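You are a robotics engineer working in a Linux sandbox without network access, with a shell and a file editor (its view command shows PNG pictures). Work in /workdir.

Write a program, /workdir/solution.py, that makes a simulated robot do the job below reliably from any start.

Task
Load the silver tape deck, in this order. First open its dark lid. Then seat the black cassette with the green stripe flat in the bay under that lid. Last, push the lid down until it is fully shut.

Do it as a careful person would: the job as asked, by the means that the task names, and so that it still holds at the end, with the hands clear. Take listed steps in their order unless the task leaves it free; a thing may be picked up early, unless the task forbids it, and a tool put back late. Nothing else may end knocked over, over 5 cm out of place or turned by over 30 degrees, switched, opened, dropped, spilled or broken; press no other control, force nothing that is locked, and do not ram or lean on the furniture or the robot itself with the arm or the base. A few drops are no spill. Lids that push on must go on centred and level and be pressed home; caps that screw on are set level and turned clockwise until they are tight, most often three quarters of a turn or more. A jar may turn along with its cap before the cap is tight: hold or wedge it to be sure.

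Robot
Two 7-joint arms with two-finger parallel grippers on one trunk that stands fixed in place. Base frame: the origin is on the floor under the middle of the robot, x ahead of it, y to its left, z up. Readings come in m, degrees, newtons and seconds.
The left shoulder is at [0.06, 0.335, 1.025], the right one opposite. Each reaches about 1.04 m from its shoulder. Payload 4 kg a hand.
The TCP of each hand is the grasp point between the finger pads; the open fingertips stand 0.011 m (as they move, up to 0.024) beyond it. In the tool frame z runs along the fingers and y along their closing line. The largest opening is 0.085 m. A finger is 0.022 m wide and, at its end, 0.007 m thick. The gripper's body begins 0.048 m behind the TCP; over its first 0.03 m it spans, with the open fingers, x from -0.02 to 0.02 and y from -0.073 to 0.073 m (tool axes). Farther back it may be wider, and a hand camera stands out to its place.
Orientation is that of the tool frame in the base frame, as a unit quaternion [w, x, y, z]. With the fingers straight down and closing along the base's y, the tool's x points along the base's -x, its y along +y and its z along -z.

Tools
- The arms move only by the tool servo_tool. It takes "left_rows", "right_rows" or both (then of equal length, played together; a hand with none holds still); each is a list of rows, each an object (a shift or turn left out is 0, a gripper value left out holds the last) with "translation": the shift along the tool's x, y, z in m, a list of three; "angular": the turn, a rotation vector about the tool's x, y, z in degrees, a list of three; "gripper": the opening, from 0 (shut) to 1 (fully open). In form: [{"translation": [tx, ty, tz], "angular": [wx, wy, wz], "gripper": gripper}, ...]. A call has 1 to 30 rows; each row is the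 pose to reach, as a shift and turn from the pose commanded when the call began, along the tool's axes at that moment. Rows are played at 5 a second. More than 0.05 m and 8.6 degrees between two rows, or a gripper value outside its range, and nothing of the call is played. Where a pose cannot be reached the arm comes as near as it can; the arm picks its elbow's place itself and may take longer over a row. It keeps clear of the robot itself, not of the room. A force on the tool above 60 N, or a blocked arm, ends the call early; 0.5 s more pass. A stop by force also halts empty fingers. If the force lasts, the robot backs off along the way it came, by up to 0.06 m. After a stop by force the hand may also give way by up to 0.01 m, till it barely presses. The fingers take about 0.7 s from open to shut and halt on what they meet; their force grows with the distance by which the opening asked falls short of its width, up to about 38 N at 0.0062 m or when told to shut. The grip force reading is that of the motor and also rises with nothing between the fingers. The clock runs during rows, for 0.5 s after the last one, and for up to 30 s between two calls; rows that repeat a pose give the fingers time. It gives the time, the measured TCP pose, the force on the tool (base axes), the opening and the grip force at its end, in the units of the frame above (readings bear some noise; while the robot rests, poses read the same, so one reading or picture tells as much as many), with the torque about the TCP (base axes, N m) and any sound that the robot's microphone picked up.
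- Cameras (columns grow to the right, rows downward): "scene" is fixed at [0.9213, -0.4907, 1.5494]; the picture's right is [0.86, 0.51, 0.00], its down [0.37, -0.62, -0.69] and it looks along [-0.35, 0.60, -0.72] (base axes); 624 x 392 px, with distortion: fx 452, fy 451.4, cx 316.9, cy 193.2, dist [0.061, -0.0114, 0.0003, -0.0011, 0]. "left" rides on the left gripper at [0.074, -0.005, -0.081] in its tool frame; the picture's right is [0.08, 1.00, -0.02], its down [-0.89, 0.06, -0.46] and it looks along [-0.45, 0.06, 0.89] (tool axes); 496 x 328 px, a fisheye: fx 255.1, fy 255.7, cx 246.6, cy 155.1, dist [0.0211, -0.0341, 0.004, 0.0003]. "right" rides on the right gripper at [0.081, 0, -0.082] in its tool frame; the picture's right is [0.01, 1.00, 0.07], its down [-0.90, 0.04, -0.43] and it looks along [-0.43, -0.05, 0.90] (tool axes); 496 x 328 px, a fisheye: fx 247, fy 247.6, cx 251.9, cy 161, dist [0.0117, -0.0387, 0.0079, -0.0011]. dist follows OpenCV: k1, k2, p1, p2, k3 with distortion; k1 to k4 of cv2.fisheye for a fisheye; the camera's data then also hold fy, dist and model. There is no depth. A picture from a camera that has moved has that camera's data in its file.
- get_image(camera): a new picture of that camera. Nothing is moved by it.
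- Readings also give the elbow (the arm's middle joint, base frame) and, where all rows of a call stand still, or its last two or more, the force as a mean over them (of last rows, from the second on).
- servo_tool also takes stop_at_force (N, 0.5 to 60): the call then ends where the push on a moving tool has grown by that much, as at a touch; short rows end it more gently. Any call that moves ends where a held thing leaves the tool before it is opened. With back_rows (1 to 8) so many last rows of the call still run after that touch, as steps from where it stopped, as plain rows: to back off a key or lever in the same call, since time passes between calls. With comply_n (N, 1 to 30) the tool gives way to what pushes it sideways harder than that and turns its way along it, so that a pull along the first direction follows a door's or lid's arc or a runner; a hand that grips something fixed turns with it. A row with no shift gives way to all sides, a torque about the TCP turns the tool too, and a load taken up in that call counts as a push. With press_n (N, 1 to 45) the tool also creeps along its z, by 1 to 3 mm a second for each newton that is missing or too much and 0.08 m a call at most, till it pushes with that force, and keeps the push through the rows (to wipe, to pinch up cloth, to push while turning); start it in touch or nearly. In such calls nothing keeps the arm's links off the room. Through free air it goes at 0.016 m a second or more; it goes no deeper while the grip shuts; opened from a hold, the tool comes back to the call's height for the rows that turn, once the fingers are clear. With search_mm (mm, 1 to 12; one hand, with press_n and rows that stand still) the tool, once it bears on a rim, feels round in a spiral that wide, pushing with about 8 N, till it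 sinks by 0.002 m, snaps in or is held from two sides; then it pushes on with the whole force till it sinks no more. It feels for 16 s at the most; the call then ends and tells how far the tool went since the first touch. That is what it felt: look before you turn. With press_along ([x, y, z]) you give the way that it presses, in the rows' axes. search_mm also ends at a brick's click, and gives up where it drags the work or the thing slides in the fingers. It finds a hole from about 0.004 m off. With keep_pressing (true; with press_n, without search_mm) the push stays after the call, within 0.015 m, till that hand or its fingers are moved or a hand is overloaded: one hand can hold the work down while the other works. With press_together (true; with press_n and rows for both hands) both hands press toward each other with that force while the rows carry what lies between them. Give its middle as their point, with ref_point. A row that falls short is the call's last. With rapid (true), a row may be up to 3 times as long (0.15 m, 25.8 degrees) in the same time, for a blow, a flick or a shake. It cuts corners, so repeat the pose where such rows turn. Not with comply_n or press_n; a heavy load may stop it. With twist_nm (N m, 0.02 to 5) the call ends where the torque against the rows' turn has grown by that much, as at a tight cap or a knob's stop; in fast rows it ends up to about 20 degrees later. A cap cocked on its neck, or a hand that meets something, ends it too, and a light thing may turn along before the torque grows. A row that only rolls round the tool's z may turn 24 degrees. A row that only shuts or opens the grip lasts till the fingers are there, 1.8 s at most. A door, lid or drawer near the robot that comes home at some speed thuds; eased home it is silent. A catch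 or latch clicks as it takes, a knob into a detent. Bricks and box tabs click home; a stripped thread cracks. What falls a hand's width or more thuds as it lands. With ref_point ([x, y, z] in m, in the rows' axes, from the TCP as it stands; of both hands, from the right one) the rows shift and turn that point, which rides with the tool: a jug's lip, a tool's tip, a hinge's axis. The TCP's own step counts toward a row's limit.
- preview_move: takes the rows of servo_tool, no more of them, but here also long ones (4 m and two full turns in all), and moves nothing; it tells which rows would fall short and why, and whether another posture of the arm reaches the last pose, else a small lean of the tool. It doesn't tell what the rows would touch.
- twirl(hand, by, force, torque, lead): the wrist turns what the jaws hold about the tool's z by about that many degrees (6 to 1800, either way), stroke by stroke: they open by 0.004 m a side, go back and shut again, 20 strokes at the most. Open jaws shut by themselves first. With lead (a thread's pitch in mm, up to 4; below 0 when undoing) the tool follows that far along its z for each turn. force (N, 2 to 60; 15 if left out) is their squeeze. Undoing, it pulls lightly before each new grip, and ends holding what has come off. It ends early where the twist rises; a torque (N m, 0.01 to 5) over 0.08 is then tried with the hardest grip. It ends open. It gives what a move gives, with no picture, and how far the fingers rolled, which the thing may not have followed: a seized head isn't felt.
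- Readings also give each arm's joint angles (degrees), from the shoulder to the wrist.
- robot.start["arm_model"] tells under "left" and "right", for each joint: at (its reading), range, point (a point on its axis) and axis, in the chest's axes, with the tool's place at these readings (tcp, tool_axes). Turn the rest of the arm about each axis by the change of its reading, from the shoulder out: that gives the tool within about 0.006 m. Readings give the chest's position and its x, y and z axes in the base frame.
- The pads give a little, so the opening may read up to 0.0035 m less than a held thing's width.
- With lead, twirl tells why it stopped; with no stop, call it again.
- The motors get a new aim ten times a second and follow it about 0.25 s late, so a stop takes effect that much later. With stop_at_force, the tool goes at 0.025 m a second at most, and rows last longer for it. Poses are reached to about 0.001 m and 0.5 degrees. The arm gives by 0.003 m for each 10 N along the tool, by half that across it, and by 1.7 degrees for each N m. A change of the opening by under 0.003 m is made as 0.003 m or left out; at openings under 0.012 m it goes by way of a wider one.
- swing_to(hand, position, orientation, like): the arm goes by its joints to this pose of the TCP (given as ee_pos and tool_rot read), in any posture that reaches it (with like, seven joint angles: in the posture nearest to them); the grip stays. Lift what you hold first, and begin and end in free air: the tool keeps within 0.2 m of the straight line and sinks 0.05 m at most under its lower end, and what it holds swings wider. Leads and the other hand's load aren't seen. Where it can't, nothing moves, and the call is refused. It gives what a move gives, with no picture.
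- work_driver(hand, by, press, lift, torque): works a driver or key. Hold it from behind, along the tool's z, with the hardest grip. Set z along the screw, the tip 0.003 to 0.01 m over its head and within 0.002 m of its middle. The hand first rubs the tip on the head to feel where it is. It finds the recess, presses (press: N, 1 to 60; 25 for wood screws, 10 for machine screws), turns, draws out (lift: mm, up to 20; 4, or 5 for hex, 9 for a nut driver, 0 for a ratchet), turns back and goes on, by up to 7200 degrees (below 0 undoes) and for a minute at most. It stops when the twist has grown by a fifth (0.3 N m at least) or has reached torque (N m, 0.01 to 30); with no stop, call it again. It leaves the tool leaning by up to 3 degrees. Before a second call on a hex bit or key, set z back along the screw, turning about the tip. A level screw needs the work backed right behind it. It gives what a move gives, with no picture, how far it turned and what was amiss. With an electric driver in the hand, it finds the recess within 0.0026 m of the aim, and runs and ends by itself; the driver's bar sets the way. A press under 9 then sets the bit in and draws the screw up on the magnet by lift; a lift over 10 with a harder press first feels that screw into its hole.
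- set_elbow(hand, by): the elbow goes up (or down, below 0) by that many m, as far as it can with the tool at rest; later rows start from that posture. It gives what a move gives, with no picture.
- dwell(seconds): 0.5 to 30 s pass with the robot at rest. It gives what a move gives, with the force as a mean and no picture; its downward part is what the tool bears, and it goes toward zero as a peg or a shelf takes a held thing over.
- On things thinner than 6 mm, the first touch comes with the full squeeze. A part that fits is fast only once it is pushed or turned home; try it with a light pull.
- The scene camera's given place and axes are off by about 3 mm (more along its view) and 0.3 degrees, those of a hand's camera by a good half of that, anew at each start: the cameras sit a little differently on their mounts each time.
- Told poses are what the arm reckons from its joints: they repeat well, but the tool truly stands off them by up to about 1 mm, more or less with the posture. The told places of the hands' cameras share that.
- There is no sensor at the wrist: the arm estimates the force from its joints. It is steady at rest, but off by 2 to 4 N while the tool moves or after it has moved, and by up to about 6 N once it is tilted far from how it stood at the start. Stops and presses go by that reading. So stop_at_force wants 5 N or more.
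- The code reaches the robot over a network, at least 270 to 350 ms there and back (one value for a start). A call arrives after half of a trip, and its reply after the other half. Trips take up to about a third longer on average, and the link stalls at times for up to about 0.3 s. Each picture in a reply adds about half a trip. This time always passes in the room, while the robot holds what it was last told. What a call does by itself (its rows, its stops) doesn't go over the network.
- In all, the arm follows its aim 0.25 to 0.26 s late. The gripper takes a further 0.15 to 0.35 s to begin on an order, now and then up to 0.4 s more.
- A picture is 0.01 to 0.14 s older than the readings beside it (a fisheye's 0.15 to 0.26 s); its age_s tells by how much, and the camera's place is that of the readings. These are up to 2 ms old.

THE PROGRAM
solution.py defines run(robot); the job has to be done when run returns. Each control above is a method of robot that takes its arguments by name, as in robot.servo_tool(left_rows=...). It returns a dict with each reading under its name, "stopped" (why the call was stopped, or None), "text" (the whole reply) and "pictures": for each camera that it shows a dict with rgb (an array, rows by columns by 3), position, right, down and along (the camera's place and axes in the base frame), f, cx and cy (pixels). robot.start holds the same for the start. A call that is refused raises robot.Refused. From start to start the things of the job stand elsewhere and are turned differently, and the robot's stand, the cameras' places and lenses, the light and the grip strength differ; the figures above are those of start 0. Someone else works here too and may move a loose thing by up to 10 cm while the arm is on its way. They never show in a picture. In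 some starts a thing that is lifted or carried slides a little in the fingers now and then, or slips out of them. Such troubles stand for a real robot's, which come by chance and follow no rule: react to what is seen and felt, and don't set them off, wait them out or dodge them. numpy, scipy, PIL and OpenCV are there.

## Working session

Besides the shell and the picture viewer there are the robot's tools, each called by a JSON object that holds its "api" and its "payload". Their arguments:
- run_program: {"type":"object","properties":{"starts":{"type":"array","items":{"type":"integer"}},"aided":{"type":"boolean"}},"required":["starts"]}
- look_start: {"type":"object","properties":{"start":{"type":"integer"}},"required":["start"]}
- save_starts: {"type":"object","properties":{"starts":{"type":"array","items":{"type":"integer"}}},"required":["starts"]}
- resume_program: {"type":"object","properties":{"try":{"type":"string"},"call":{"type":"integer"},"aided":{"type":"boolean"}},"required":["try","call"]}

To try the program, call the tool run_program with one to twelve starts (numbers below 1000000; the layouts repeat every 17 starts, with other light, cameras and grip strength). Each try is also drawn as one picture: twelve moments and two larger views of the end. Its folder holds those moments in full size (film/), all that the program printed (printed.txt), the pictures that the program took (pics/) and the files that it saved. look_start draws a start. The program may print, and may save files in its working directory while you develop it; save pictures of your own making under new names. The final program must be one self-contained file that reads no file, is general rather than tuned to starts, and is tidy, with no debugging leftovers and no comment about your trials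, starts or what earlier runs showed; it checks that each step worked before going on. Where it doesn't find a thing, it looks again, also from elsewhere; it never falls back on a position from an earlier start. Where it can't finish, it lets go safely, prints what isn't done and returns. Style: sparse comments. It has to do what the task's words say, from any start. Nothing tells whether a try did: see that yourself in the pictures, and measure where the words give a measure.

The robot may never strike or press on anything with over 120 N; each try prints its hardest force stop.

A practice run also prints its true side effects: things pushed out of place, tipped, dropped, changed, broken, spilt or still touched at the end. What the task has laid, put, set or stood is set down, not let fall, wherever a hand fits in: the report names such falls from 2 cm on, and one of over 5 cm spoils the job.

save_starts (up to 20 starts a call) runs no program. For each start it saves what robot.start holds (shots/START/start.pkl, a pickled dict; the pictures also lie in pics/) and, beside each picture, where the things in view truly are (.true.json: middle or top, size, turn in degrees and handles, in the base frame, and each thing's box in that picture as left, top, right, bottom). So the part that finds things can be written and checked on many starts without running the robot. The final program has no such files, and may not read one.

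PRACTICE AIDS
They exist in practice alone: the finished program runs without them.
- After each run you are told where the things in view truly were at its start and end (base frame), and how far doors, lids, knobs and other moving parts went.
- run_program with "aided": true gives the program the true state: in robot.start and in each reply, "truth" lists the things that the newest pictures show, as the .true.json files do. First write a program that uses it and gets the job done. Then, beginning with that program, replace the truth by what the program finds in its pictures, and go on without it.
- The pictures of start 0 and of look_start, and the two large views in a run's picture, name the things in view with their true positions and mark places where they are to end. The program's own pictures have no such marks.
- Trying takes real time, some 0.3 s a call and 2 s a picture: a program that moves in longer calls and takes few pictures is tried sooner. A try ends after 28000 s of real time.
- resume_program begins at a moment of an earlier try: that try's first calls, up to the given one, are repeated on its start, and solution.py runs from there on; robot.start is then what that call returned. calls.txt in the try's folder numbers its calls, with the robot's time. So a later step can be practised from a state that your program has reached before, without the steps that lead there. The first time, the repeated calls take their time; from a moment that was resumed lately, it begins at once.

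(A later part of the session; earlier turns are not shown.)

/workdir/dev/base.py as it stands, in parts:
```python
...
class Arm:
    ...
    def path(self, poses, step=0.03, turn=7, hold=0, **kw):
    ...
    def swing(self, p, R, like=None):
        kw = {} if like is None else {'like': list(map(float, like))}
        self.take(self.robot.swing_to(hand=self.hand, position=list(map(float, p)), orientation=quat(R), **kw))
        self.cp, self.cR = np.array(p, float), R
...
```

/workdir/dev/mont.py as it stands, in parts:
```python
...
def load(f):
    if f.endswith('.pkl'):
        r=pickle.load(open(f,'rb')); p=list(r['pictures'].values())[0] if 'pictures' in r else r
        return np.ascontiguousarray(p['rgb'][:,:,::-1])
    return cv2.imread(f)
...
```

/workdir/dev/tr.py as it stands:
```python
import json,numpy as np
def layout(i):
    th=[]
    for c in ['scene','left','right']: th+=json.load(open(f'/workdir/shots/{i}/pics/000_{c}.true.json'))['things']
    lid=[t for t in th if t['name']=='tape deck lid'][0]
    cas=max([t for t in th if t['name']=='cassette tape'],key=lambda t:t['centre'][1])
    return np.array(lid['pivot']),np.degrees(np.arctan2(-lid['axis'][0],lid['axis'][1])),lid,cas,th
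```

View /workdir/v/z.png

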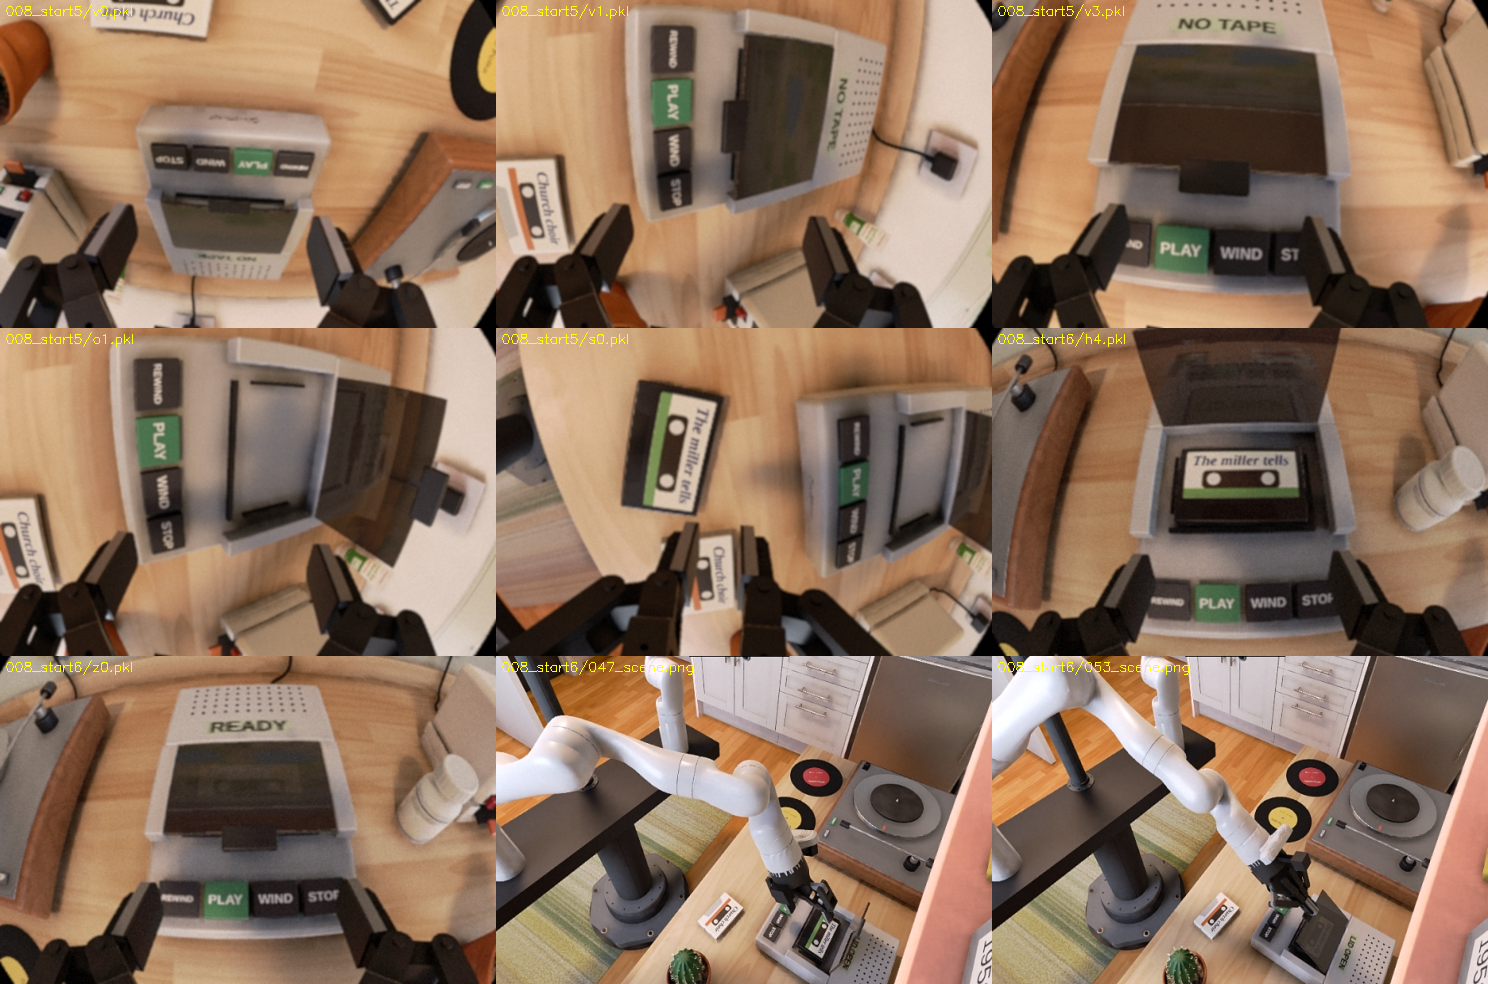

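```bash
cd /workdir && cat > dev/p1_vision.py <<'E'
"""Load the tape deck: open its lid, seat the black cassette in the bay, push the lid shut.

Poses are 4x4 matrices in the base frame. The deck's frame lies in the middle of the lid's hinge,
x toward the back, y to the left, z up. The cassette's frame lies in its middle and is parallel
to the deck's once it is seated.
"""
from itertools import product

import cv2
import numpy as np
from scipy.ndimage import map_coordinates
from scipy.spatial.transform import Rotation

UP = np.array([0.0, 0.0, 1.0])


def box(x0, x1, y0, y1, z0, z1):
    """Low and high corner in m, from sizes in mm."""
    return np.array([[x0, y0, z0], [x1, y1, z1]]) / 1000


FLOOR, FOOT = -0.0187, -0.0627
BODY = box(-168, 105, -80, 80, -62.7, -18.7)
WALLS = [box(1, 105, -80, 80, -18.7, 1), box(-93, 1, 67, 80, -18.7, 1), box(-93, 1, -80, -67, -18.7, 1)]
KEYS = [box(-153, -125, y - 15.5, y + 15.5, -18.7, -12.7) for y in (54, 18, -18, -54)]
BARS = [box(-86, -83, -55, 55, -18.7, -14.7), box(-73, -23, 52, 55, -18.7, -14.7),
        box(-73, -23, -55, -52, -18.7, -14.7)]
LID = box(-93, -2, -65, 65, -1.5, 1.5)
TAB = box(-107, -88, -19.5, 19.5, -1.5, 3.5)
CASSETTE = box(-32, 32, -50, 50, -6, 6)
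LABEL = box(-13.7, 27.8, -45, 45, 6, 6)
STRIPE = box(-13.7, -5.3, -45, 45, 6, 6)
WINDOW = box(-5.3, 10.1, -30.2, 30.2, 6, 6)
HUBS, HUB_RADIUS = np.array([[0.0024, 0.0214, 0.006], [0.0024, -0.0214, 0.006]]), 0.0056


# ---------------------------------------------------------------- geometry

def shift(x=0.0, y=0.0, z=0.0):
    pose = np.eye(4)
    pose[:3, 3] = x, y, z
    return pose


def turn(x=0.0, y=0.0, z=0.0):
    """Pose from a rotation vector in degrees."""
    pose = np.eye(4)
    pose[:3, :3] = cv2.Rodrigues(np.radians([float(x), float(y), float(z)]))[0]
    return pose


def rotvec(pose):
    return Rotation.from_matrix(pose[:3, :3]).as_rotvec(degrees=True)


def inv(pose):
    return np.linalg.inv(pose)


def apply(pose, points):
    return np.asarray(points) @ pose[:3, :3].T + pose[:3, 3]


def nudged(pose, step):
    return pose @ shift(*step[:3]) @ turn(*step[3:6])


def yaw_of(pose):
    return np.degrees(np.arctan2(-pose[0, 1], pose[1, 1]))


def tilt_of(pose):
    return np.degrees(np.arccos(np.clip(pose[2, 2], -1, 1)))


def unit(vectors):
    return vectors / (np.linalg.norm(vectors, axis=-1, keepdims=True) + 1e-12)


def corners(block):
    return np.array(list(product(*block.T)))


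def tip_reach(opening):
    """How far the fingertips stand beyond the TCP; they swing on links."""
    return np.sqrt(0.0575 ** 2 - (opening / 2 - 0.0055) ** 2) - 0.033


def finger_blocks(opening):
    half, tip = opening * 500, tip_reach(opening) * 1000
    blocks = [box(-11, 11, half, half + 8, -20, tip), box(-14, 14, half, half + 16, -30, tip - 24),
              box(-20, 20, half - 12, 73, -80, tip - 42)]
    return blocks + [np.sort(block * [1, -1, 1], axis=0) for block in blocks]


def ray_entry(eye, points, pose, block):
    """Where the rays from eye enter a block, as a fraction of the way to the points."""
    back = inv(pose)
    origin = apply(back, eye)
    ways = (block[:, None] - origin) / (apply(back, points) - origin + 1e-12)
    near, far = ways.min(0).max(1), ways.max(0).min(1)
    return np.where((near < far) & (far > 0), near, np.inf)


# ---------------------------------------------------------------- pictures

class View:
    """A picture with its camera. mount corrects the camera's told place; screens hide things."""

    def __init__(self, picture, mount=None, screens=()):
        self.picture = picture
        self.rgb = np.asarray(picture['rgb'], np.float32)
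        self.grey = cv2.GaussianBlur(cv2.cvtColor(self.rgb, cv2.COLOR_RGB2GRAY), (0, 0), 0.6)
        self.told = shift(*picture['position'])
        axes = np.column_stack([picture['right'], picture['down'], picture['along']])
        self.told[:3, :3] = Rotation.from_matrix(axes).as_matrix()
        self.mount = np.zeros(6) if mount is None else mount
        self.screens = list(screens)

    @property
    def eye(self):
        return apply(self.told, self.mount[:3])

    def project(self, points, mount=None):
        camera = nudged(self.told, self.mount if mount is None else mount)
        x, y, z = np.moveaxis(apply(inv(camera), points), -1, 0)
        data, k = self.picture, self.picture['dist']
        radius = np.hypot(x, y) + 1e-12
        angle = np.arctan2(radius, z)
        if data['model'] == 'fisheye':
            angle = np.minimum(angle, 1.4)
            scale = angle * np.polyval([k[3], k[2], k[1], k[0], 1], angle ** 2) / radius
            x, y = x * scale, y * scale
        else:
            scale = np.tan(np.minimum(angle, 0.9)) / radius
            x, y = x * scale, y * scale
            r2 = x * x + y * y
            scale = np.polyval([k[4], k[1], k[0], 1], r2)
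            x, y = (x * scale + 2 * k[2] * x * y + k[3] * (r2 + 2 * x * x),
                    y * scale + k[2] * (r2 + 2 * y * y) + 2 * k[3] * x * y)
        return np.stack([data['f'] * x + data['cx'], data['fy'] * y + data['cy']], -1)

    def framed(self, pixels):
        return ((pixels > 3) & (pixels < np.array(self.grey.shape[::-1]) - 4)).all(-1)

    def shows(self, points, screens=()):
        seen = self.framed(self.project(points))
        for pose, block in self.screens + list(screens):
            seen &= ray_entry(self.eye, points, pose, block) > 0.99
        return seen

    def colours(self, grid):
        """The picture laid onto a 2-D grid of points in space."""
        pixels = self.project(grid).astype(np.float32)
        return cv2.remap(self.rgb, pixels, None, cv2.INTER_LINEAR, borderMode=cv2.BORDER_REPLICATE)


def plane_grid(area, step):
    x, y = np.meshgrid(*(np.arange(low, high + step / 2, step) for low, high in area.T[:2]), indexing='ij')
    return np.stack([x, y, np.full_like(x, area[1, 2])], -1)


# An edge list has one row per sample: its place, the edge's direction, the way to its bright side.

def line_edge(start, end, bright, spacing=0.002, trim=0.0015):
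    start, end = np.asarray(start, float), np.asarray(end, float)
    length = np.linalg.norm(end - start)
    along = (end - start) / length
    steps = np.linspace(trim, length - trim, max(int((length - 2 * trim) / spacing) + 1, 0))
    return np.array([[start + along * step, along, bright] for step in steps]).reshape(-1, 3, 3)


def moved_edges(pose, edges):
    edges = edges @ pose[:3, :3].T
    edges[:, 0] += pose[:3, 3]
    return edges


def outline(block, eye):
    """Silhouette of a dark block, in the block's frame."""
    facing = np.array([eye < block[0], eye > block[1]])
    edges = [np.zeros((0, 3, 3))]
    for axis, i, j in product(range(3), (0, 1), (0, 1)):
        a, b = (axis + 1) % 3, (axis + 2) % 3
        if facing[i, a] != facing[j, b]:
            ends = block.copy()
            ends[:, a], ends[:, b] = block[i, a], block[j, b]
            outward = unit(np.cross(ends[1] - ends[0], ends[0] - eye))
            edges.append(line_edge(*ends, outward * np.sign(outward @ (ends[0] - block.mean(0)))))
    return np.concatenate(edges)


def dark_outlines(view, pose, dark, light):
    """Visible edges of dark parts against light ones; parts are (pose in the thing, block)."""
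    eye = apply(inv(pose), view.eye)
    edges = np.concatenate([moved_edges(part, outline(block, apply(inv(part), eye))) for part, block in dark])
    beside = edges[:, 0] + 0.001 * edges[:, 2]
    keep = view.shows(apply(pose, beside), [(pose @ part, block) for part, block in light])
    for part, block in dark:
        keep &= np.isinf(ray_entry(eye, beside, part, block))
    return edges[keep]


def lid_parts(angle):
    return [(turn(y=angle), LID), (turn(y=angle), TAB)]


def fixed_parts(blocks):
    return [(np.eye(4), block) for block in blocks]


def deck_shape(lid_shut):
    dark = fixed_parts(KEYS + BARS) + (lid_parts(0) if lid_shut else [])
    return lambda view, pose: dark_outlines(view, pose, dark, fixed_parts(WALLS))


def label_edges():
    def across(block, side, bright, span=None):
        y0, y1 = span or block[:, 1]
        return line_edge([block[side, 0], y0, 0.006], [block[side, 0], y1, 0.006], [bright, 0, 0], trim=0.002)

    def ends(block, bright, trim):
        return [line_edge([block[0, 0], y, 0.006], [block[1, 0], y, 0.006], [0, bright * np.sign(y), 0], 0.0015, trim)
                for y in block[:, 1]]

    edges = [across(LABEL, 0, 1), across(LABEL, 1, -1), across(WINDOW, 0, -1), across(WINDOW, 1, 1)]
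    edges += [across(STRIPE, 1, 1, span) for span in zip(LABEL[:, 1], WINDOW[:, 1])]
    edges += ends(LABEL, -1, 0.002) + ends(WINDOW, 1, 0.004)
    for hub, angle in product(HUBS, range(0, 360, 20)):
        spoke, along = turn(z=angle)[:3, :2].T
        edges.append([[hub + HUB_RADIUS * spoke, along, -spoke]])
    return np.concatenate(edges)


LABEL_EDGES = label_edges()


def label_shape(view, pose):
    return LABEL_EDGES[view.shows(apply(pose, LABEL_EDGES[:, 0]))]


def match_edges(view, pose, edges, reach):
    """For each sample the picture's nearest clear edge: (pixel, normal, distance or inf)."""
    edges = moved_edges(pose, edges)
    pixels = view.project(edges[:, 0])
    along = unit(view.project(edges[:, 0] + 1e-4 * edges[:, 1]) - pixels)
    normal = along[:, ::-1] * [1, -1]
    normal *= np.sign(((view.project(edges[:, 0] + 1e-4 * edges[:, 2]) - pixels) * normal).sum(1))[:, None]
    steps = np.arange(-reach - 1, reach + 1.01, 0.5)
    line = pixels[:, None] + steps[:, None] * normal[:, None]
    profile = np.mean([map_coordinates(view.grey, (line + side * along[:, None]).T[::-1], order=1, mode='nearest').T
                       for side in (-1, 0, 1)], 0)
    slope = profile[:, 2:] - profile[:, :-2]
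    before, here, after = slope[:, :-2], slope[:, 1:-1], slope[:, 2:]
    peak = (here > before) & (here >= after) & (here > 2 + 0.02 * profile[:, 2:-2])
    merit = peak * here * np.exp(-(steps[2:-2] / reach) ** 2)
    best = np.arange(len(edges)), merit.argmax(1)
    bend = np.minimum(before[best] - 2 * here[best] + after[best], -1e-6)
    offset = steps[2:-2][best[1]] + np.clip(0.25 * (before[best] - after[best]) / bend, -0.25, 0.25)
    return pixels + offset[:, None] * normal, normal, np.where(peak[best], offset, np.inf)


def support(view, pose, shape):
    """The share of a shape's visible edges that the picture bears out."""
    edges = shape(view, pose)
    if len(edges) < 40:
        return 0.0
    return float((np.abs(match_edges(view, pose, edges, 2)[2]) < 1.2).sum() / max(len(edges), 100))


def fit(views, pose, shape, freedom, reaches=(6, 4, 3, 2, 2), mount_freedom=None):
    """Fit a shape's pose to the pictures' edges; freedom is its doubt (m, degrees) along its own axes.

    With mount_freedom the mount that the views share is corrected as well.
    """
    mount = views[0].mount
    spread = np.r_[freedom, np.zeros(6) if mount_freedom is None else mount_freedom, 0.3]
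    free = np.flatnonzero(spread)
    state = np.r_[np.zeros(6), mount, 0.0]

    def misses(state, found):
        at = nudged(pose, state)
        own = None if mount_freedom is None else state[6:12]
        return np.concatenate([((view.project(apply(at, points), own) - pixels) * normal).sum(1) + state[12]
                               for view, points, pixels, normal in found])

    for reach in reaches:
        found = []
        for view in views:
            edges = shape(view, nudged(pose, state))
            if len(edges):
                pixels, normal, offset = match_edges(view, nudged(pose, state), edges, reach)
                hit = np.isfinite(offset)
                found.append((view, edges[hit, 0], pixels[hit], normal[hit]))
        if sum(len(item[1]) for item in found) < 20:
            break
        miss = misses(state, found)
        slopes = np.column_stack([misses(state + np.eye(13)[i] * spread[i] * 1e-3, found) - miss for i in free]) * 1e3
        step = np.zeros(len(free))
        for _ in range(6):
            weighted = slopes.T / (1 + ((miss + slopes @ step) / (0.25 * reach)) ** 2)
            step = -np.linalg.solve(weighted @ slopes + np.eye(len(free)), weighted @ miss + state[free] / spread[free])
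        state[free] += step * spread[free]
        if mount_freedom is not None:
            mount[:] = state[6:12]
    pose = nudged(pose, state)
    return pose, [support(view, pose, shape) for view in views]


def edge_field(grey, floor):
    slope = np.dstack([cv2.Sobel(grey, cv2.CV_32F, *order) / 8 for order in ((1, 0), (0, 1))])
    return slope / (np.linalg.norm(slope, axis=2, keepdims=True) + floor)


def search_plane(view, area, patches, yaws, count, step=0.002):
    """The best places for a flat pattern of (block, shade) patches on the level top of area."""
    fine = view.colours(plane_grid(area, step / 2))
    grey = cv2.GaussianBlur(cv2.cvtColor(fine, cv2.COLOR_RGB2GRAY), (0, 0), 1.4)[::2, ::2]
    grid = plane_grid(area, step / 2)[::2, ::2]
    field = edge_field(np.log(grey + 20), 0.06) * view.framed(view.project(grid))[..., None]
    spots = np.concatenate([corners(block) for block, _ in patches[1:]])
    middle = (spots.min(0) + spots.max(0)) / 2
    middle[2] = patches[1][0][1, 2]
    half = int(np.linalg.norm((spots - middle)[:, :2], axis=1).max() / step) + 4
    field = cv2.copyMakeBorder(field, half, half, half, half, cv2.BORDER_CONSTANT)
    sheet = plane_grid(box(-1, 1, -1, 1, 0, 0) * 1000 * half * step, step / 2)
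    best, best_yaw = np.full(grey.shape, -1.0), np.zeros(grey.shape)
    for yaw in yaws:
        points = apply(shift(*middle) @ turn(z=-yaw), sheet)[..., :2]
        drawing = np.zeros(points.shape[:2], np.float32)
        for block, shade in patches:
            drawing[((points > block[0, :2]) & (points < block[1, :2])).all(-1)] = shade
        pattern = edge_field(cv2.GaussianBlur(drawing, (0, 0), 1.4)[::2, ::2], 0.1)
        score = cv2.matchTemplate(field, pattern, cv2.TM_CCORR) / (pattern ** 2).sum()
        best_yaw[score > best] = yaw
        best = np.maximum(best, score)
    places = []
    for _ in range(count):
        i, j = np.unravel_index(best.argmax(), best.shape)
        places.append((best[i, j], shift(*grid[i, j]) @ turn(z=best_yaw[i, j]) @ shift(*-middle)))
        best[max(i - 8, 0):i + 9, max(j - 8, 0):j + 9] = -1
    return places


EVERYWHERE = box(-999, 999, -999, 999, 0, 0)
LEVEL = np.array([0.02, 0.02, 0.02, 0, 0, 5])
LOOSE = np.array([0.02, 0.02, 0.02, 8, 8, 8])
MOUNT_FREEDOM = np.array([0.002, 0.002, 0.004, 0.2, 0.2, 0.2])


def greenness(view, pose, block, pale):
    """How much greener a patch is than the pale points next to it."""
    inner = block + [[0.002, 0.002, 0], [-0.002, -0.002, 0]]
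    shades = [np.log(np.median(view.colours(apply(pose, points)).reshape(-1, 3), 0) + 5)
              for points in (plane_grid(inner, 0.002), pale)]
    red, green, blue = shades[0] - shades[1]
    return green - max(red, blue)


def search_deck(view, areas, lid_shut):
    """The deck's pose in one picture, or None."""
    patches = [(EVERYWHERE, 1)] + [(key, 0.3 if key is KEYS[1] else 0) for key in KEYS]
    places = [place for area in areas for place in search_plane(view, area, patches, range(-42, 43, 6), 3)]
    best, found = 0.5, None
    for _, pose in sorted(places, key=lambda place: -place[0])[:6]:
        pose, (share,) = fit([view], pose, deck_shape(lid_shut), LEVEL)
        pale = plane_grid(box(-120, -112, -60, 60, 0, -18.7), 0.004)
        if share > best and greenness(view, pose, KEYS[1], pale) > 0.05:
            best, found = share, pose
    return found


def is_green_striped(view, pose):
    pale = np.array([[[x, y, 0.006] for x in (-0.001, 0.003, 0.007) for y in (-0.04, -0.036, 0.036, 0.04)]])
    return greenness(view, pose, STRIPE, pale) > 0.03


def search_cassette(view, areas, freedom):
    """The pose of the black cassette with the green stripe in one picture, or None."""
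    patches = [(EVERYWHERE, 0), (LABEL, 1), (STRIPE, 0.7), (WINDOW, 0.1)]
    patches += [(hub + box(-5, 5, -5, 5, 0, 0), 1) for hub in HUBS]
    places = [place for area in areas for place in search_plane(view, area, patches, range(0, 360, 8), 3)]
    best, found = 0.55, None
    for _, pose in sorted(places, key=lambda place: -place[0])[:6]:
        pose, (share,) = fit([view], pose, label_shape, freedom)
        if share > best and is_green_striped(view, pose):
            best, found = share, pose
    return found
E
cat > dev/t1.py <<'E'
import sys,pickle,glob,time
from p1_vision import *
from tr import layout
np.set_printoptions(precision=1,suppress=True,linewidth=200)
for i in sorted(int(x.split('/')[-1]) for x in glob.glob('/workdir/shots/*')):
    s=pickle.load(open(f'/workdir/shots/{i}/start.pkl','rb'))
    piv,yaw,lid,cas,_=layout(i)
    v=View(s['pictures']['scene']); t=time.time()
    d=search_deck(v,[box(450,1050,-550,550,0,z) for z in (770,850,930)],True)
    if d is None: print(i,'NO DECK'); continue
    t1=time.time()-t
    c=search_cassette(v,[box(400,1000,-550,550,0,(d[2,3]+FOOT+.012)*1000)],LEVEL*[1,1,.2,1,1,1])
    print(i,(d[:3,3]-piv)*1000,round(yaw_of(d)-yaw,1),round(support(v,d,deck_shape(True)),2),'|',*(['NONE'] if c is None else [(c[:3,3]-cas['centre'])*1000,round((yaw_of(c)-cas['yaw']-90+180)%360-180,1),round(support(v,c,label_shape),2)]),round(t1,1),round(time.time()-t-t1,1))
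E
cd dev && python3 t1.py
```

```text
0 [ 1.3 -9.7  7.7] 0.2 0.65 | [-0.5 -5.2  3.1] 0.4 1.0 1.2 1.0
1 [-3.5  8.7 15.4] 0.1 0.92 | [ 0.4 -0.9  7.1] -0.2 1.0 1.2 1.0
2 [-3.6 -6.6 16.9] -0.2 0.86 | [-2.7 -1.7 10.3] 0.6 1.0 1.2 1.0
3 [ 3.8 -7.7 13.6] 0.1 0.91 | [ 8.1 -1.7  5.7] 0.2 1.0 1.2 1.0
4 [ 0.7 -0.   9.8] -0.1 0.9 | [1.2 2.5 5.8] 0.6 1.0 1.2 1.0
5 [-3.3 -3.   3.3] -0.3 0.59 | [-5.9  3.7 -0.4] 0.4 1.0 1.1 1.0
6 [-1.4  0.6 -2.5] 0.1 0.87 | [-3.   2.2 -4.1] -0.4 1.0 1.1 1.0
7 [ 0.  -9.2  0.1] 0.1 0.65 | [-0.7 -3.  -4.8] -0.4 1.0 1.2 1.0
8 [-3.2  9.8 12.1] -0.0 0.96 | [-1.9  1.1  5.7] -0.3 1.0 1.2 1.0
9 [ 5.   8.  12.4] 0.6 0.78 | [ 1.7 -7.1  3.8] 0.8 1.0 1.2 1.1
10 [ 2.5 -2.4  9.3] -0.3 0.56 | [1.8 5.1 5.2] 0.1 1.0 1.2 1.0
11 [-11.7  -6.5   2.3] -0.1 0.86 | [ -5.2 -12.7  -4.8] -0.4 1.0 1.2 1.0
12 [ 7.4 21.8 18.9] -0.0 0.83 | [3.9 5.7 9.5] -0.5 1.0 1.2 1.0
13 [ 7.4  7.  15.9] 0.2 0.85 | [ 7.4 -2.5  8.9] 0.5 1.0 1.2 1.0
14 [-0.6  7.4  5.6] -0.1 1.0 | [-0.9  1.3  1.7] -0.5 1.0 1.2 1.1
15 [ 9.6 10.9  9.1] 0.3 0.81 | [ 8.4 -1.8  0.6] 0.1 1.0 1.2 1.1
16 [ 4.7 -6.6 11.6] -0.1 0.71 | [ 4.9 -1.3  5.6] 0.3 1.0 1.2 1.1
17 [ 1.8 14.9 16.4] 0.4 0.95 | [2.1 2.8 8.8] 0.8 1.0 1.2 1.0
18 [-5.2 12.3 13.3] -0.1 0.94 | [-3.3  2.   5.3] -0.1 1.0 1.3 1.1
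19 [-5.5  5.5  9. ] -0.2 0.93 | [ 0.6 -2.3  1.8] -0.7 1.0 1.2 1.0
20 [ 8.4  6.  12.8] 0.4 0.78 | [ 6.3 -3.5  5.2] 0.3 1.0 1.2 1.0
21 [-1.6 12.5 15.4] 0.1 0.97 | [2.9 3.6 6.6] 0.5 1.0 1.2 1.0
22 [ 0.6 10.3 10.3] -0.4 0.93 | [ 1.8 -0.4  1.5] 0.4 1.0 1.2 1.1
23 [  4.1 -15.9  28.9] -0.3 0.82 | [  4.9 -11.4  22.3] -0.3 0.99 1.2 1.0
24 [-0.4 17.9  9.8] -0.1 0.95 | [-0.2  3.7  2. ] -0.3 1.0 1.2 1.0
25 [-3.5 -5.1 -0.4] -0.1 0.83 | [ 1.6 -0.6 -5.3] -0.4 1.0 1.2 1.1
26 [-1.9 -6.8 10.9] -0.3 0.5 | [-3.6  0.9  5.1] -0.5 1.0 1.2 1.0
27 [-6.3  1.4  7.2] -0.3 0.88 | [-7.  -4.9  3.1] 0.1 1.0 1.2 1.1
28 [ -1.2 -15.8  13.2] 0.1 0.89 | [  0.1 -13.3   5.9] 0.5 1.0 1.2 1.0
29 [-1.5 -5.9  5.3] 0.1 0.68 | [-2.8 -0.8  1.9] -0.3 1.0 1.2 1.0
30 [ 2.2 -8.6  6.4] -0.1 0.92 | [ 2.5 -2.   1.6] 0.1 1.0 1.2 1.0
31 [ 9.5 13.6 12.1] -0.4 0.79 | [5.3 1.7 1.8] -0.4 1.0 1.2 1.0
32 [ 5.9 11.1  8.2] 0.4 0.74 | [4.3 2.1 1.2] 0.2 1.0 1.2 1.1
33 [-8.2 -1.  -1.7] -0.1 0.91 | [-2.  -4.1 -6.3] 0.2 1.0 1.3 1.1
1000 [-2.4 13.2  9.4] -0.6 0.93 | [-0.8  4.2  1.3] -0.7 1.0 1.3 1.1
20001 [-2.3 21.6 21.2] 0.3 0.93 | [ 0.3 10.2 10.9] 0.0 1.0 1.2 1.1
999998 [ -1.9 -73.2  81.2] -0.2 0.54 | NONE 1.2 1.1
```

```bash
cd /workdir/dev && cat > dv.py <<'E'
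import sys,pickle,glob,time,os
from p1_vision import *
np.set_printoptions(precision=1,suppress=True,linewidth=200)
from tr import layout
def unq(q): return Rotation.from_quat([q[1],q[2],q[3],q[0]]).as_matrix()
def startof(run): return int(run.split('start')[-1])
def load(run,name,mount,opening=0.085):
    r=pickle.load(open(f'{run}/{name}.pkl','rb')); pic=list(r['pictures'].values())[0]
    f=f'{run}/start.pkl'
    s=pickle.load(open(f if os.path.exists(f) else f'/workdir/shots/{startof(run)}/start.pkl','rb'))
    T0=shift(*s['right_ee_pos']);T0[:3,:3]=unq(s['right_tool_rot'])
    v=View(pic,mount); v.tool=v.told@inv(View(s['pictures']['right']).told)@T0
    v.screens=[(v.tool,b) for b in finger_blocks(opening)]
    v.truth=r.get('truth')
    return v
def draw(v,items,k=2):
    im=cv2.resize(np.ascontiguousarray(v.picture['rgb'][:,:,::-1]),None,fx=k,fy=k,interpolation=cv2.INTER_CUBIC)
    im=(255*(im/255.)**0.7).astype(np.uint8)
    for pose,shape in items:
        e=shape(v,pose)
        if not len(e): continue
        off=match_edges(v,pose,e,2)[2]
        for p,o in zip(v.project(apply(pose,e[:,0])),off):
            cv2.circle(im,tuple(np.round(((p+.5)*k-.5)*16).astype(int).tolist()),16,(0,255,0) if abs(o)<.6 else (0,255,255) if abs(o)<1.2 else (0,0,255),-1,cv2.LINE_AA,4)
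    return im
def sheet(ims,cols):
    H=max(i.shape[0] for i in ims);W=max(i.shape[1] for i in ims)
    ims=[cv2.copyMakeBorder(i,0,H-i.shape[0],0,W-i.shape[1],0) for i in ims]
    while len(ims)%cols: ims.append(ims[0]*0)
    cv2.imwrite('/workdir/v/z.png',np.vstack([np.hstack(ims[i:i+cols]) for i in range(0,len(ims),cols)]))
E
cat > t2.py <<'E'
from dv import *
ims=[]
for run in sorted(glob.glob('/workdir/runs/00[78]*')):
    piv,yaw,lid,cas,_=layout(startof(run))
    m=np.zeros(6); vs=[load(run,n,m,0.06 if n=='v3' and '007' in run else 0.085) for n in('v0','v1','v2','v3')]
    T=shift(*piv)@turn(z=yaw)
    print(run[-11:],*[(fit([v],T,deck_shape(True),LEVEL,(10,6,4,3,2,2))[0][:3,3]-piv)*1000 for v in vs])
    d,s=fit(vs,T,deck_shape(True),LEVEL,(10,6,4,3,2,2,2),MOUNT_FREEDOM)
    print('    ',(d[:3,3]-piv)*1000,round(yaw_of(d)-yaw,1),np.round(s,2)*100,m[:3]*1000,m[3:])
    if startof(run) in(2,6): ims+=[draw(v,[(d,deck_shape(True))])[20:560,220:780] for v in vs[:3]]
sheet(ims,3)
E
python3 t2.py
```

```text
/007_start0 [-2.7 -0.2  2.3] [-1.8  0.8  1.3] [-1.4 -0.4  3.2] [-1.1  0.4  2.3]
     [-1.1  0.2  0.6] 0.4 [82. 71. 70. 76.] [0.3 0.4 1.8] [-0.   0.  -0.2]
007_start15 [-1.7 -2.  -3.1] [-0.1 -1.4 -3.3] [ 0.9  0.4 -1.5] [ 0.7  1.3 -2.2]
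     [-2.  -0.5  2.5] 0.1 [83. 77. 74. 77.] [ 0.7  0.9 -5.3] [-0.1  0.1  0.1]
/007_start3 [-0.4  1.3  4.9] [ 1.2 -1.   2.9] [-0.6 -2.3  4. ] [-0.3 -1.7  2.4]
     [ 1.  -1.4  0.8] -0.0 [77. 70. 75. 72.] [-0.9 -0.3  2.6] [ 0.  -0.1  0.2]
/008_start2 [-2.4  1.3 -3.9] [-0.2  2.2 -3. ] [ 0.5  1.  -1.3] [ 1.3  1.  -1.1]
     [-1.5  0.3 -1.1] -0.3 [71. 80. 54. 72.] [-0.   2.6 -1.5] [ 0.  -0.1  0.2]
/008_start4 [-1.3 -3.7 -3.3] [-3.   0.1 -4.3] [0.6 3.1 0. ] [ 1.3  3.  -1.1]
     [-2.5 -0.   2. ] -0.1 [75. 78. 59. 76.] [ 3.   2.2 -4.1] [-0.1  0.2  0.1]
/008_start5 [-2.9 -0.6  1.9] [-2.4  0.6 -0.3] [-2.9  1.4  1.9] [-1.8  1.6  1.6]
     [-1.2  0.3 -0. ] -0.2 [74. 73. 61. 72.] [0.9 0.4 2. ] [0.1 0.1 0.1]
/008_start6 [-3.7 -1.6 -0.2] [-1.8  2.5  0. ] [-0.3  1.   3.3] [1.2 1.5 2.8]
     [-0.6 -0.3  0.2] -0.1 [73. 76. 54. 67.] [1.7 2.6 1.4] [ 0.  -0.2  0.1]
```

View /workdir/v/z.png

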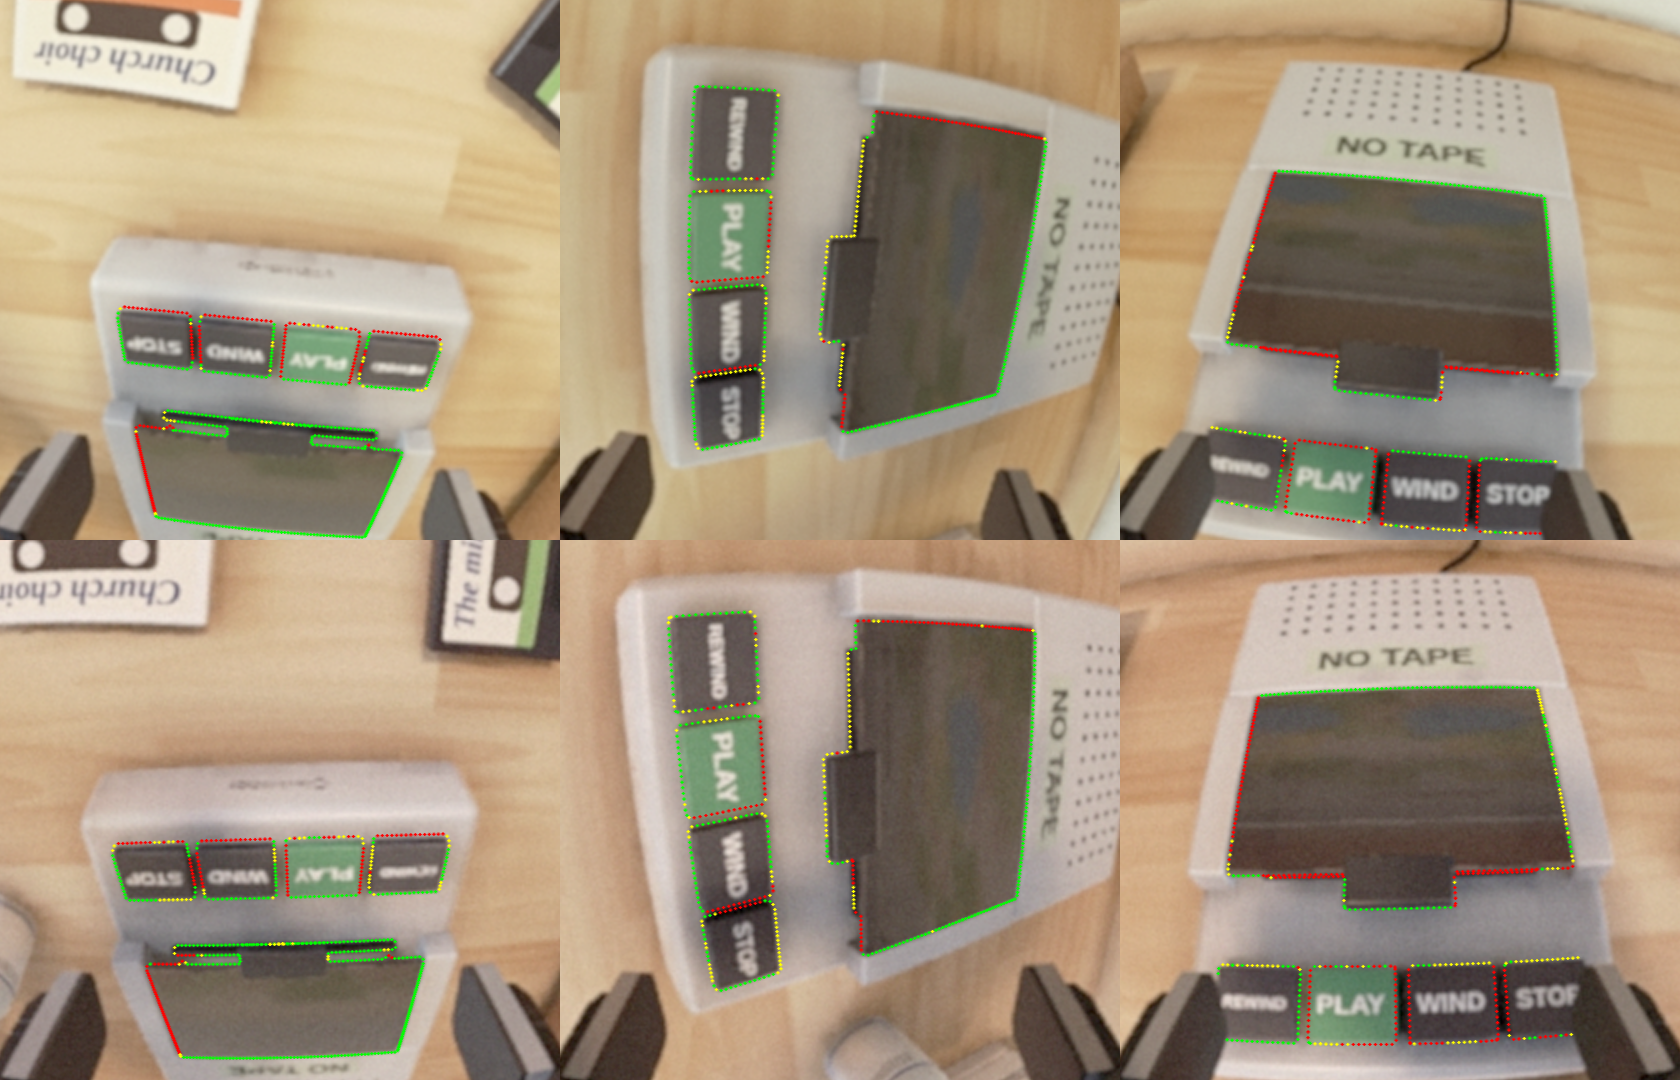

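```bash
cd /workdir/dev && cat > ba.py <<'E'
from dv import *
import p1_vision as V
names=dict(kx0=-153,kx1=-125,kh=15.5,kp=36,kz0=-18.7,kz1=-12.7,lx0=-93,lx1=-2,lh=65,lz0=-1.5,lz1=1.5,tx0=-107,tx1=-88,th=19.5,tz0=-1.5,tz1=3.5,
  bx0=-86,bx1=-83,bh=55,bz0=-18.7,bz1=-14.7,sx0=-73,sx1=-23,sy0=52,sy1=55,
  Lx0=-13.7,Lx1=27.8,Lh=45,Sx1=-5.3,Wx0=-5.3,Wx1=10.1,Wh=30.2,Hx=2.4,Hy=21.4,Hr=5.6)
K=list(names); d0=np.array([names[k] for k in K],float)
def blocks(d):
    g=dict(zip(K,d)); globals().update(g)
    return [box(kx0,kx1,y*kp-kh,y*kp+kh,kz0,kz1) for y in(1.5,.5,-.5,-1.5)]+[box(bx0,bx1,-bh,bh,bz0,bz1),box(sx0,sx1,sy0,sy1,bz0,bz1),box(sx0,sx1,-sy1,-sy0,bz0,bz1),box(lx0,lx1,-lh,lh,lz0,lz1),box(tx0,tx1,-th,th,tz0,tz1)]
def label(d):
    globals().update(dict(zip(K,d))); E=[]
    def L(a,b,br,n): 
        a=np.r_[a,6]/1000;b=np.r_[b,6]/1000
        for t in np.linspace(0,1,n): E.append([a+(b-a)*t,unit(b-a),np.r_[br,0]])
    L([Lx0,-43],[Lx0,43],[1,0],40);L([Lx1,-43],[Lx1,43],[-1,0],40);L([Wx0,-26],[Wx0,26],[-1,0],25);L([Wx1,-26],[Wx1,26],[1,0],25)
    for s in(1,-1):
        L([Sx1,32*s],[Sx1,43*s],[1,0],6);L([-12,Lh*s],[26,Lh*s],[0,-s],24);L([-1,Wh*s],[6,Wh*s],[0,s],5)
        for a in np.radians(np.arange(0,360,20)):
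            sp=np.array([np.cos(a),np.sin(a),0]);E.append([(np.array([Hx,Hy*s,6])+Hr*sp)/1000,[-sp[1],sp[0],0],-sp])
    return np.array(E,float)
sig=[2.0]*len(K)
def new(s):
    i=len(sig); sig.extend(s); return np.arange(i,len(sig))
items=[];runs={}
for run in sorted(glob.glob('/workdir/runs/00[78]*')):
    mi=new(MOUNT_FREEDOM);bi=new([.3]);poses={};runs[run]=(mi,bi)
    for f in sorted(glob.glob(run+'/*.pkl')):
        n=f.split('/')[-1][:-4]
        if n in('start','s0'): continue
        v=load(run,n,np.zeros(6),.064 if n in('g0','h0','h1') else .072 if n in('h2','h3') else .06 if n=='v3' else .085); ti=new([.0003]*3+[.05]*3)
        lid=[t for t in v.truth if t['name']=='tape deck lid']; cs=[t for t in v.truth if t['name']=='cassette tape']
        if n[0] in 'voh' and lid:
            lid=lid[0];T=shift(*lid['pivot'])@turn(z=np.degrees(np.arctan2(-lid['axis'][0],lid['axis'][1])))
            key=(n[0]=='v',tuple(lid['pivot']),tuple(lid['axis']))
            if key not in poses: poses[key]=new([.0006]*3+[.05,.05,.3])
            if n[0]=='h': v.screens.append((v.tool,box(-55,55,-35,35,10,24)) if n in('h0','h1') else (T,box(-84,-12,-54,54,-19,-5)))
            items.append([v,'deck',n[0]=='v',T,np.r_[poses[key],mi,ti,bi]])
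        if n[0] in 'cg' and cs:
            c=max(cs,key=lambda t:t['centre'][1]);T=shift(*c['centre'])@turn(z=c['yaw']+90);key=(tuple(c['centre']),c['yaw'],n[0])
            if np.linalg.norm(v.eye-T[:3,3])>.22: continue
            if key not in poses: poses[key]=new([.0006]*3+[.05,.05,.4])
            items.append([v,'cas',0,T,np.r_[poses[key],mi,ti,bi]])
sig=np.array(sig);x=np.zeros(len(sig));nd=len(K)
for reach in(10,8,6,4,3,2,2,2,2):
    H=np.eye(len(x));g=x.copy();d=d0+(x*sig)[:nd];allr=[]
    Bs=[np.array(blocks(d+np.eye(nd+1)[j,:nd]*2e-3)) for j in range(nd+1)];Ls=[label(d+np.eye(nd+1)[j,:nd]*2e-3) for j in range(nd+1)]
    for v,kind,shut,T,idx in items:
        p=(x*sig)[idx];v.mount=p[6:12]+p[12:18];at=nudged(T,p)
        if kind=='deck':
            B=Bs[-1][:9 if shut else 7];e=dark_outlines(v,at,fixed_parts(B),fixed_parts(WALLS))
            fr=(e[:,0][:,None]-B[:,0])/(B[:,1]-B[:,0]);b=np.abs(fr-.5).max(2).argmin(1);fr=fr[np.arange(len(b)),b]
            pts=[Bj[b,0]+fr*(Bj[b,1]-Bj[b,0]) for Bj in Bs]
        else:
            k=v.shows(apply(at,Ls[-1][:,0]));e=Ls[-1][k];pts=[L[k,0] for L in Ls]
        if len(e)<30: continue
        px,nm,off=match_edges(v,at,e,reach);h=np.isfinite(off)
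        f=lambda P,p:((v.project(apply(nudged(T,p),P[h]),p[6:12]+p[12:18])-px[h])*nm[h]).sum(1)+p[18]
        r=f(pts[-1],p);J=np.column_stack([f(P,p)-r for P in pts[:-1]]+[f(pts[-1],p+np.eye(19)[j]*sig[idx]*1e-3)-r for j in range(19)])*1e3
        if reach>5: J[:,:nd]=0
        w=1/(1+(r/(.25*reach))**2);ii=np.r_[np.arange(nd),idx];H[np.ix_(ii,ii)]+=J.T*w@J;g[ii]+=J.T*w@r;allr.append(r)
    x-=np.linalg.solve(H,g);print(reach,np.median(np.abs(np.concatenate(allr))))
C=np.sqrt(np.diag(np.linalg.inv(H)))*sig
print({k:(round(float(a),2),round(float(c),2)) for k,a,c in zip(K,d0+(x*sig)[:nd],C)})
for r,(mi,bi) in runs.items(): print(r,(x*sig)[mi][:3]*1000,(x*sig)[mi][3:],(x*sig)[bi]*10)
E
time python3 ba.py
```

```text
10 2.191347509601211
8 0.7021192099302391
6 0.5917197184576333
4 0.4973478355033092
3 0.24095931163705303
2 0.210734468589159
2 0.19606163088819342
2 0.18856342087530376
2 0.18343097416900603
{'kx0': (-153.54, 0.22), 'kx1': (-125.52, 0.22), 'kh': (15.86, 0.04), 'kp': (36.05, 0.05), 'kz0': (-18.38, 0.3), 'kz1': (-13.86, 0.3), 'lx0': (-91.85, 0.24), 'lx1': (0.43, 0.32), 'lh': (67.21, 0.12), 'lz0': (-3.34, 0.32), 'lz1': (-0.45, 0.31), 'tx0': (-107.13, 0.23), 'tx1': (-88.0, 2.0), 'th': (19.27, 0.08), 'tz0': (-1.94, 0.34), 'tz1': (5.04, 0.63), 'bx0': (-87.42, 0.23), 'bx1': (-83.4, 0.24), 'bh': (55.93, 0.11), 'bz0': (-18.98, 0.31), 'bz1': (-14.79, 0.31), 'sx0': (-71.54, 0.27), 'sx1': (-21.32, 0.34), 'sy0': (53.05, 0.08), 'sy1': (55.97, 0.09), 'Lx0': (-13.61, 0.18), 'Lx1': (26.86, 0.19), 'Lh': (44.25, 0.09), 'Sx1': (-5.39, 0.19), 'Wx0': (-5.51, 0.18), 'Wx1': (9.88, 0.19), 'Wh': (29.91, 0.08), 'Hx': (2.31, 0.18), 'Hy': (21.0, 0.06), 'Hr': (5.23, 0.04)}
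/workdir/runs/007_start0 [ 0.9 -0.8  0.3] [-0.2 -0.2 -0. ] [-0.3]
/workdir/runs/007_start15 [ 1.2 -0.  -4.1] [-0.1 -0.   0.1] [-0.6]
/workdir/runs/007_start3 [-1.4 -0.2  1.4] [ 0.1 -0.1  0. ] [-1.3]
/workdir/runs/008_start2 [-0.2  1.8 -2.6] [-0.   0.   0.2] [-1.5]
/workdir/runs/008_start4 [ 2.8  1.  -2.8] [-0.1  0.3  0.1] [0.3]
/workdir/runs/008_start5 [ 1.3 -0.4  1.3] [0.  0.  0.2] [-1.7]
/workdir/runs/008_start6 [1.  1.6 0.9] [-0.1  0.   0. ] [-0.7]
real	0m9.887s
user	0m17.418s
sys	0m0.419s
```

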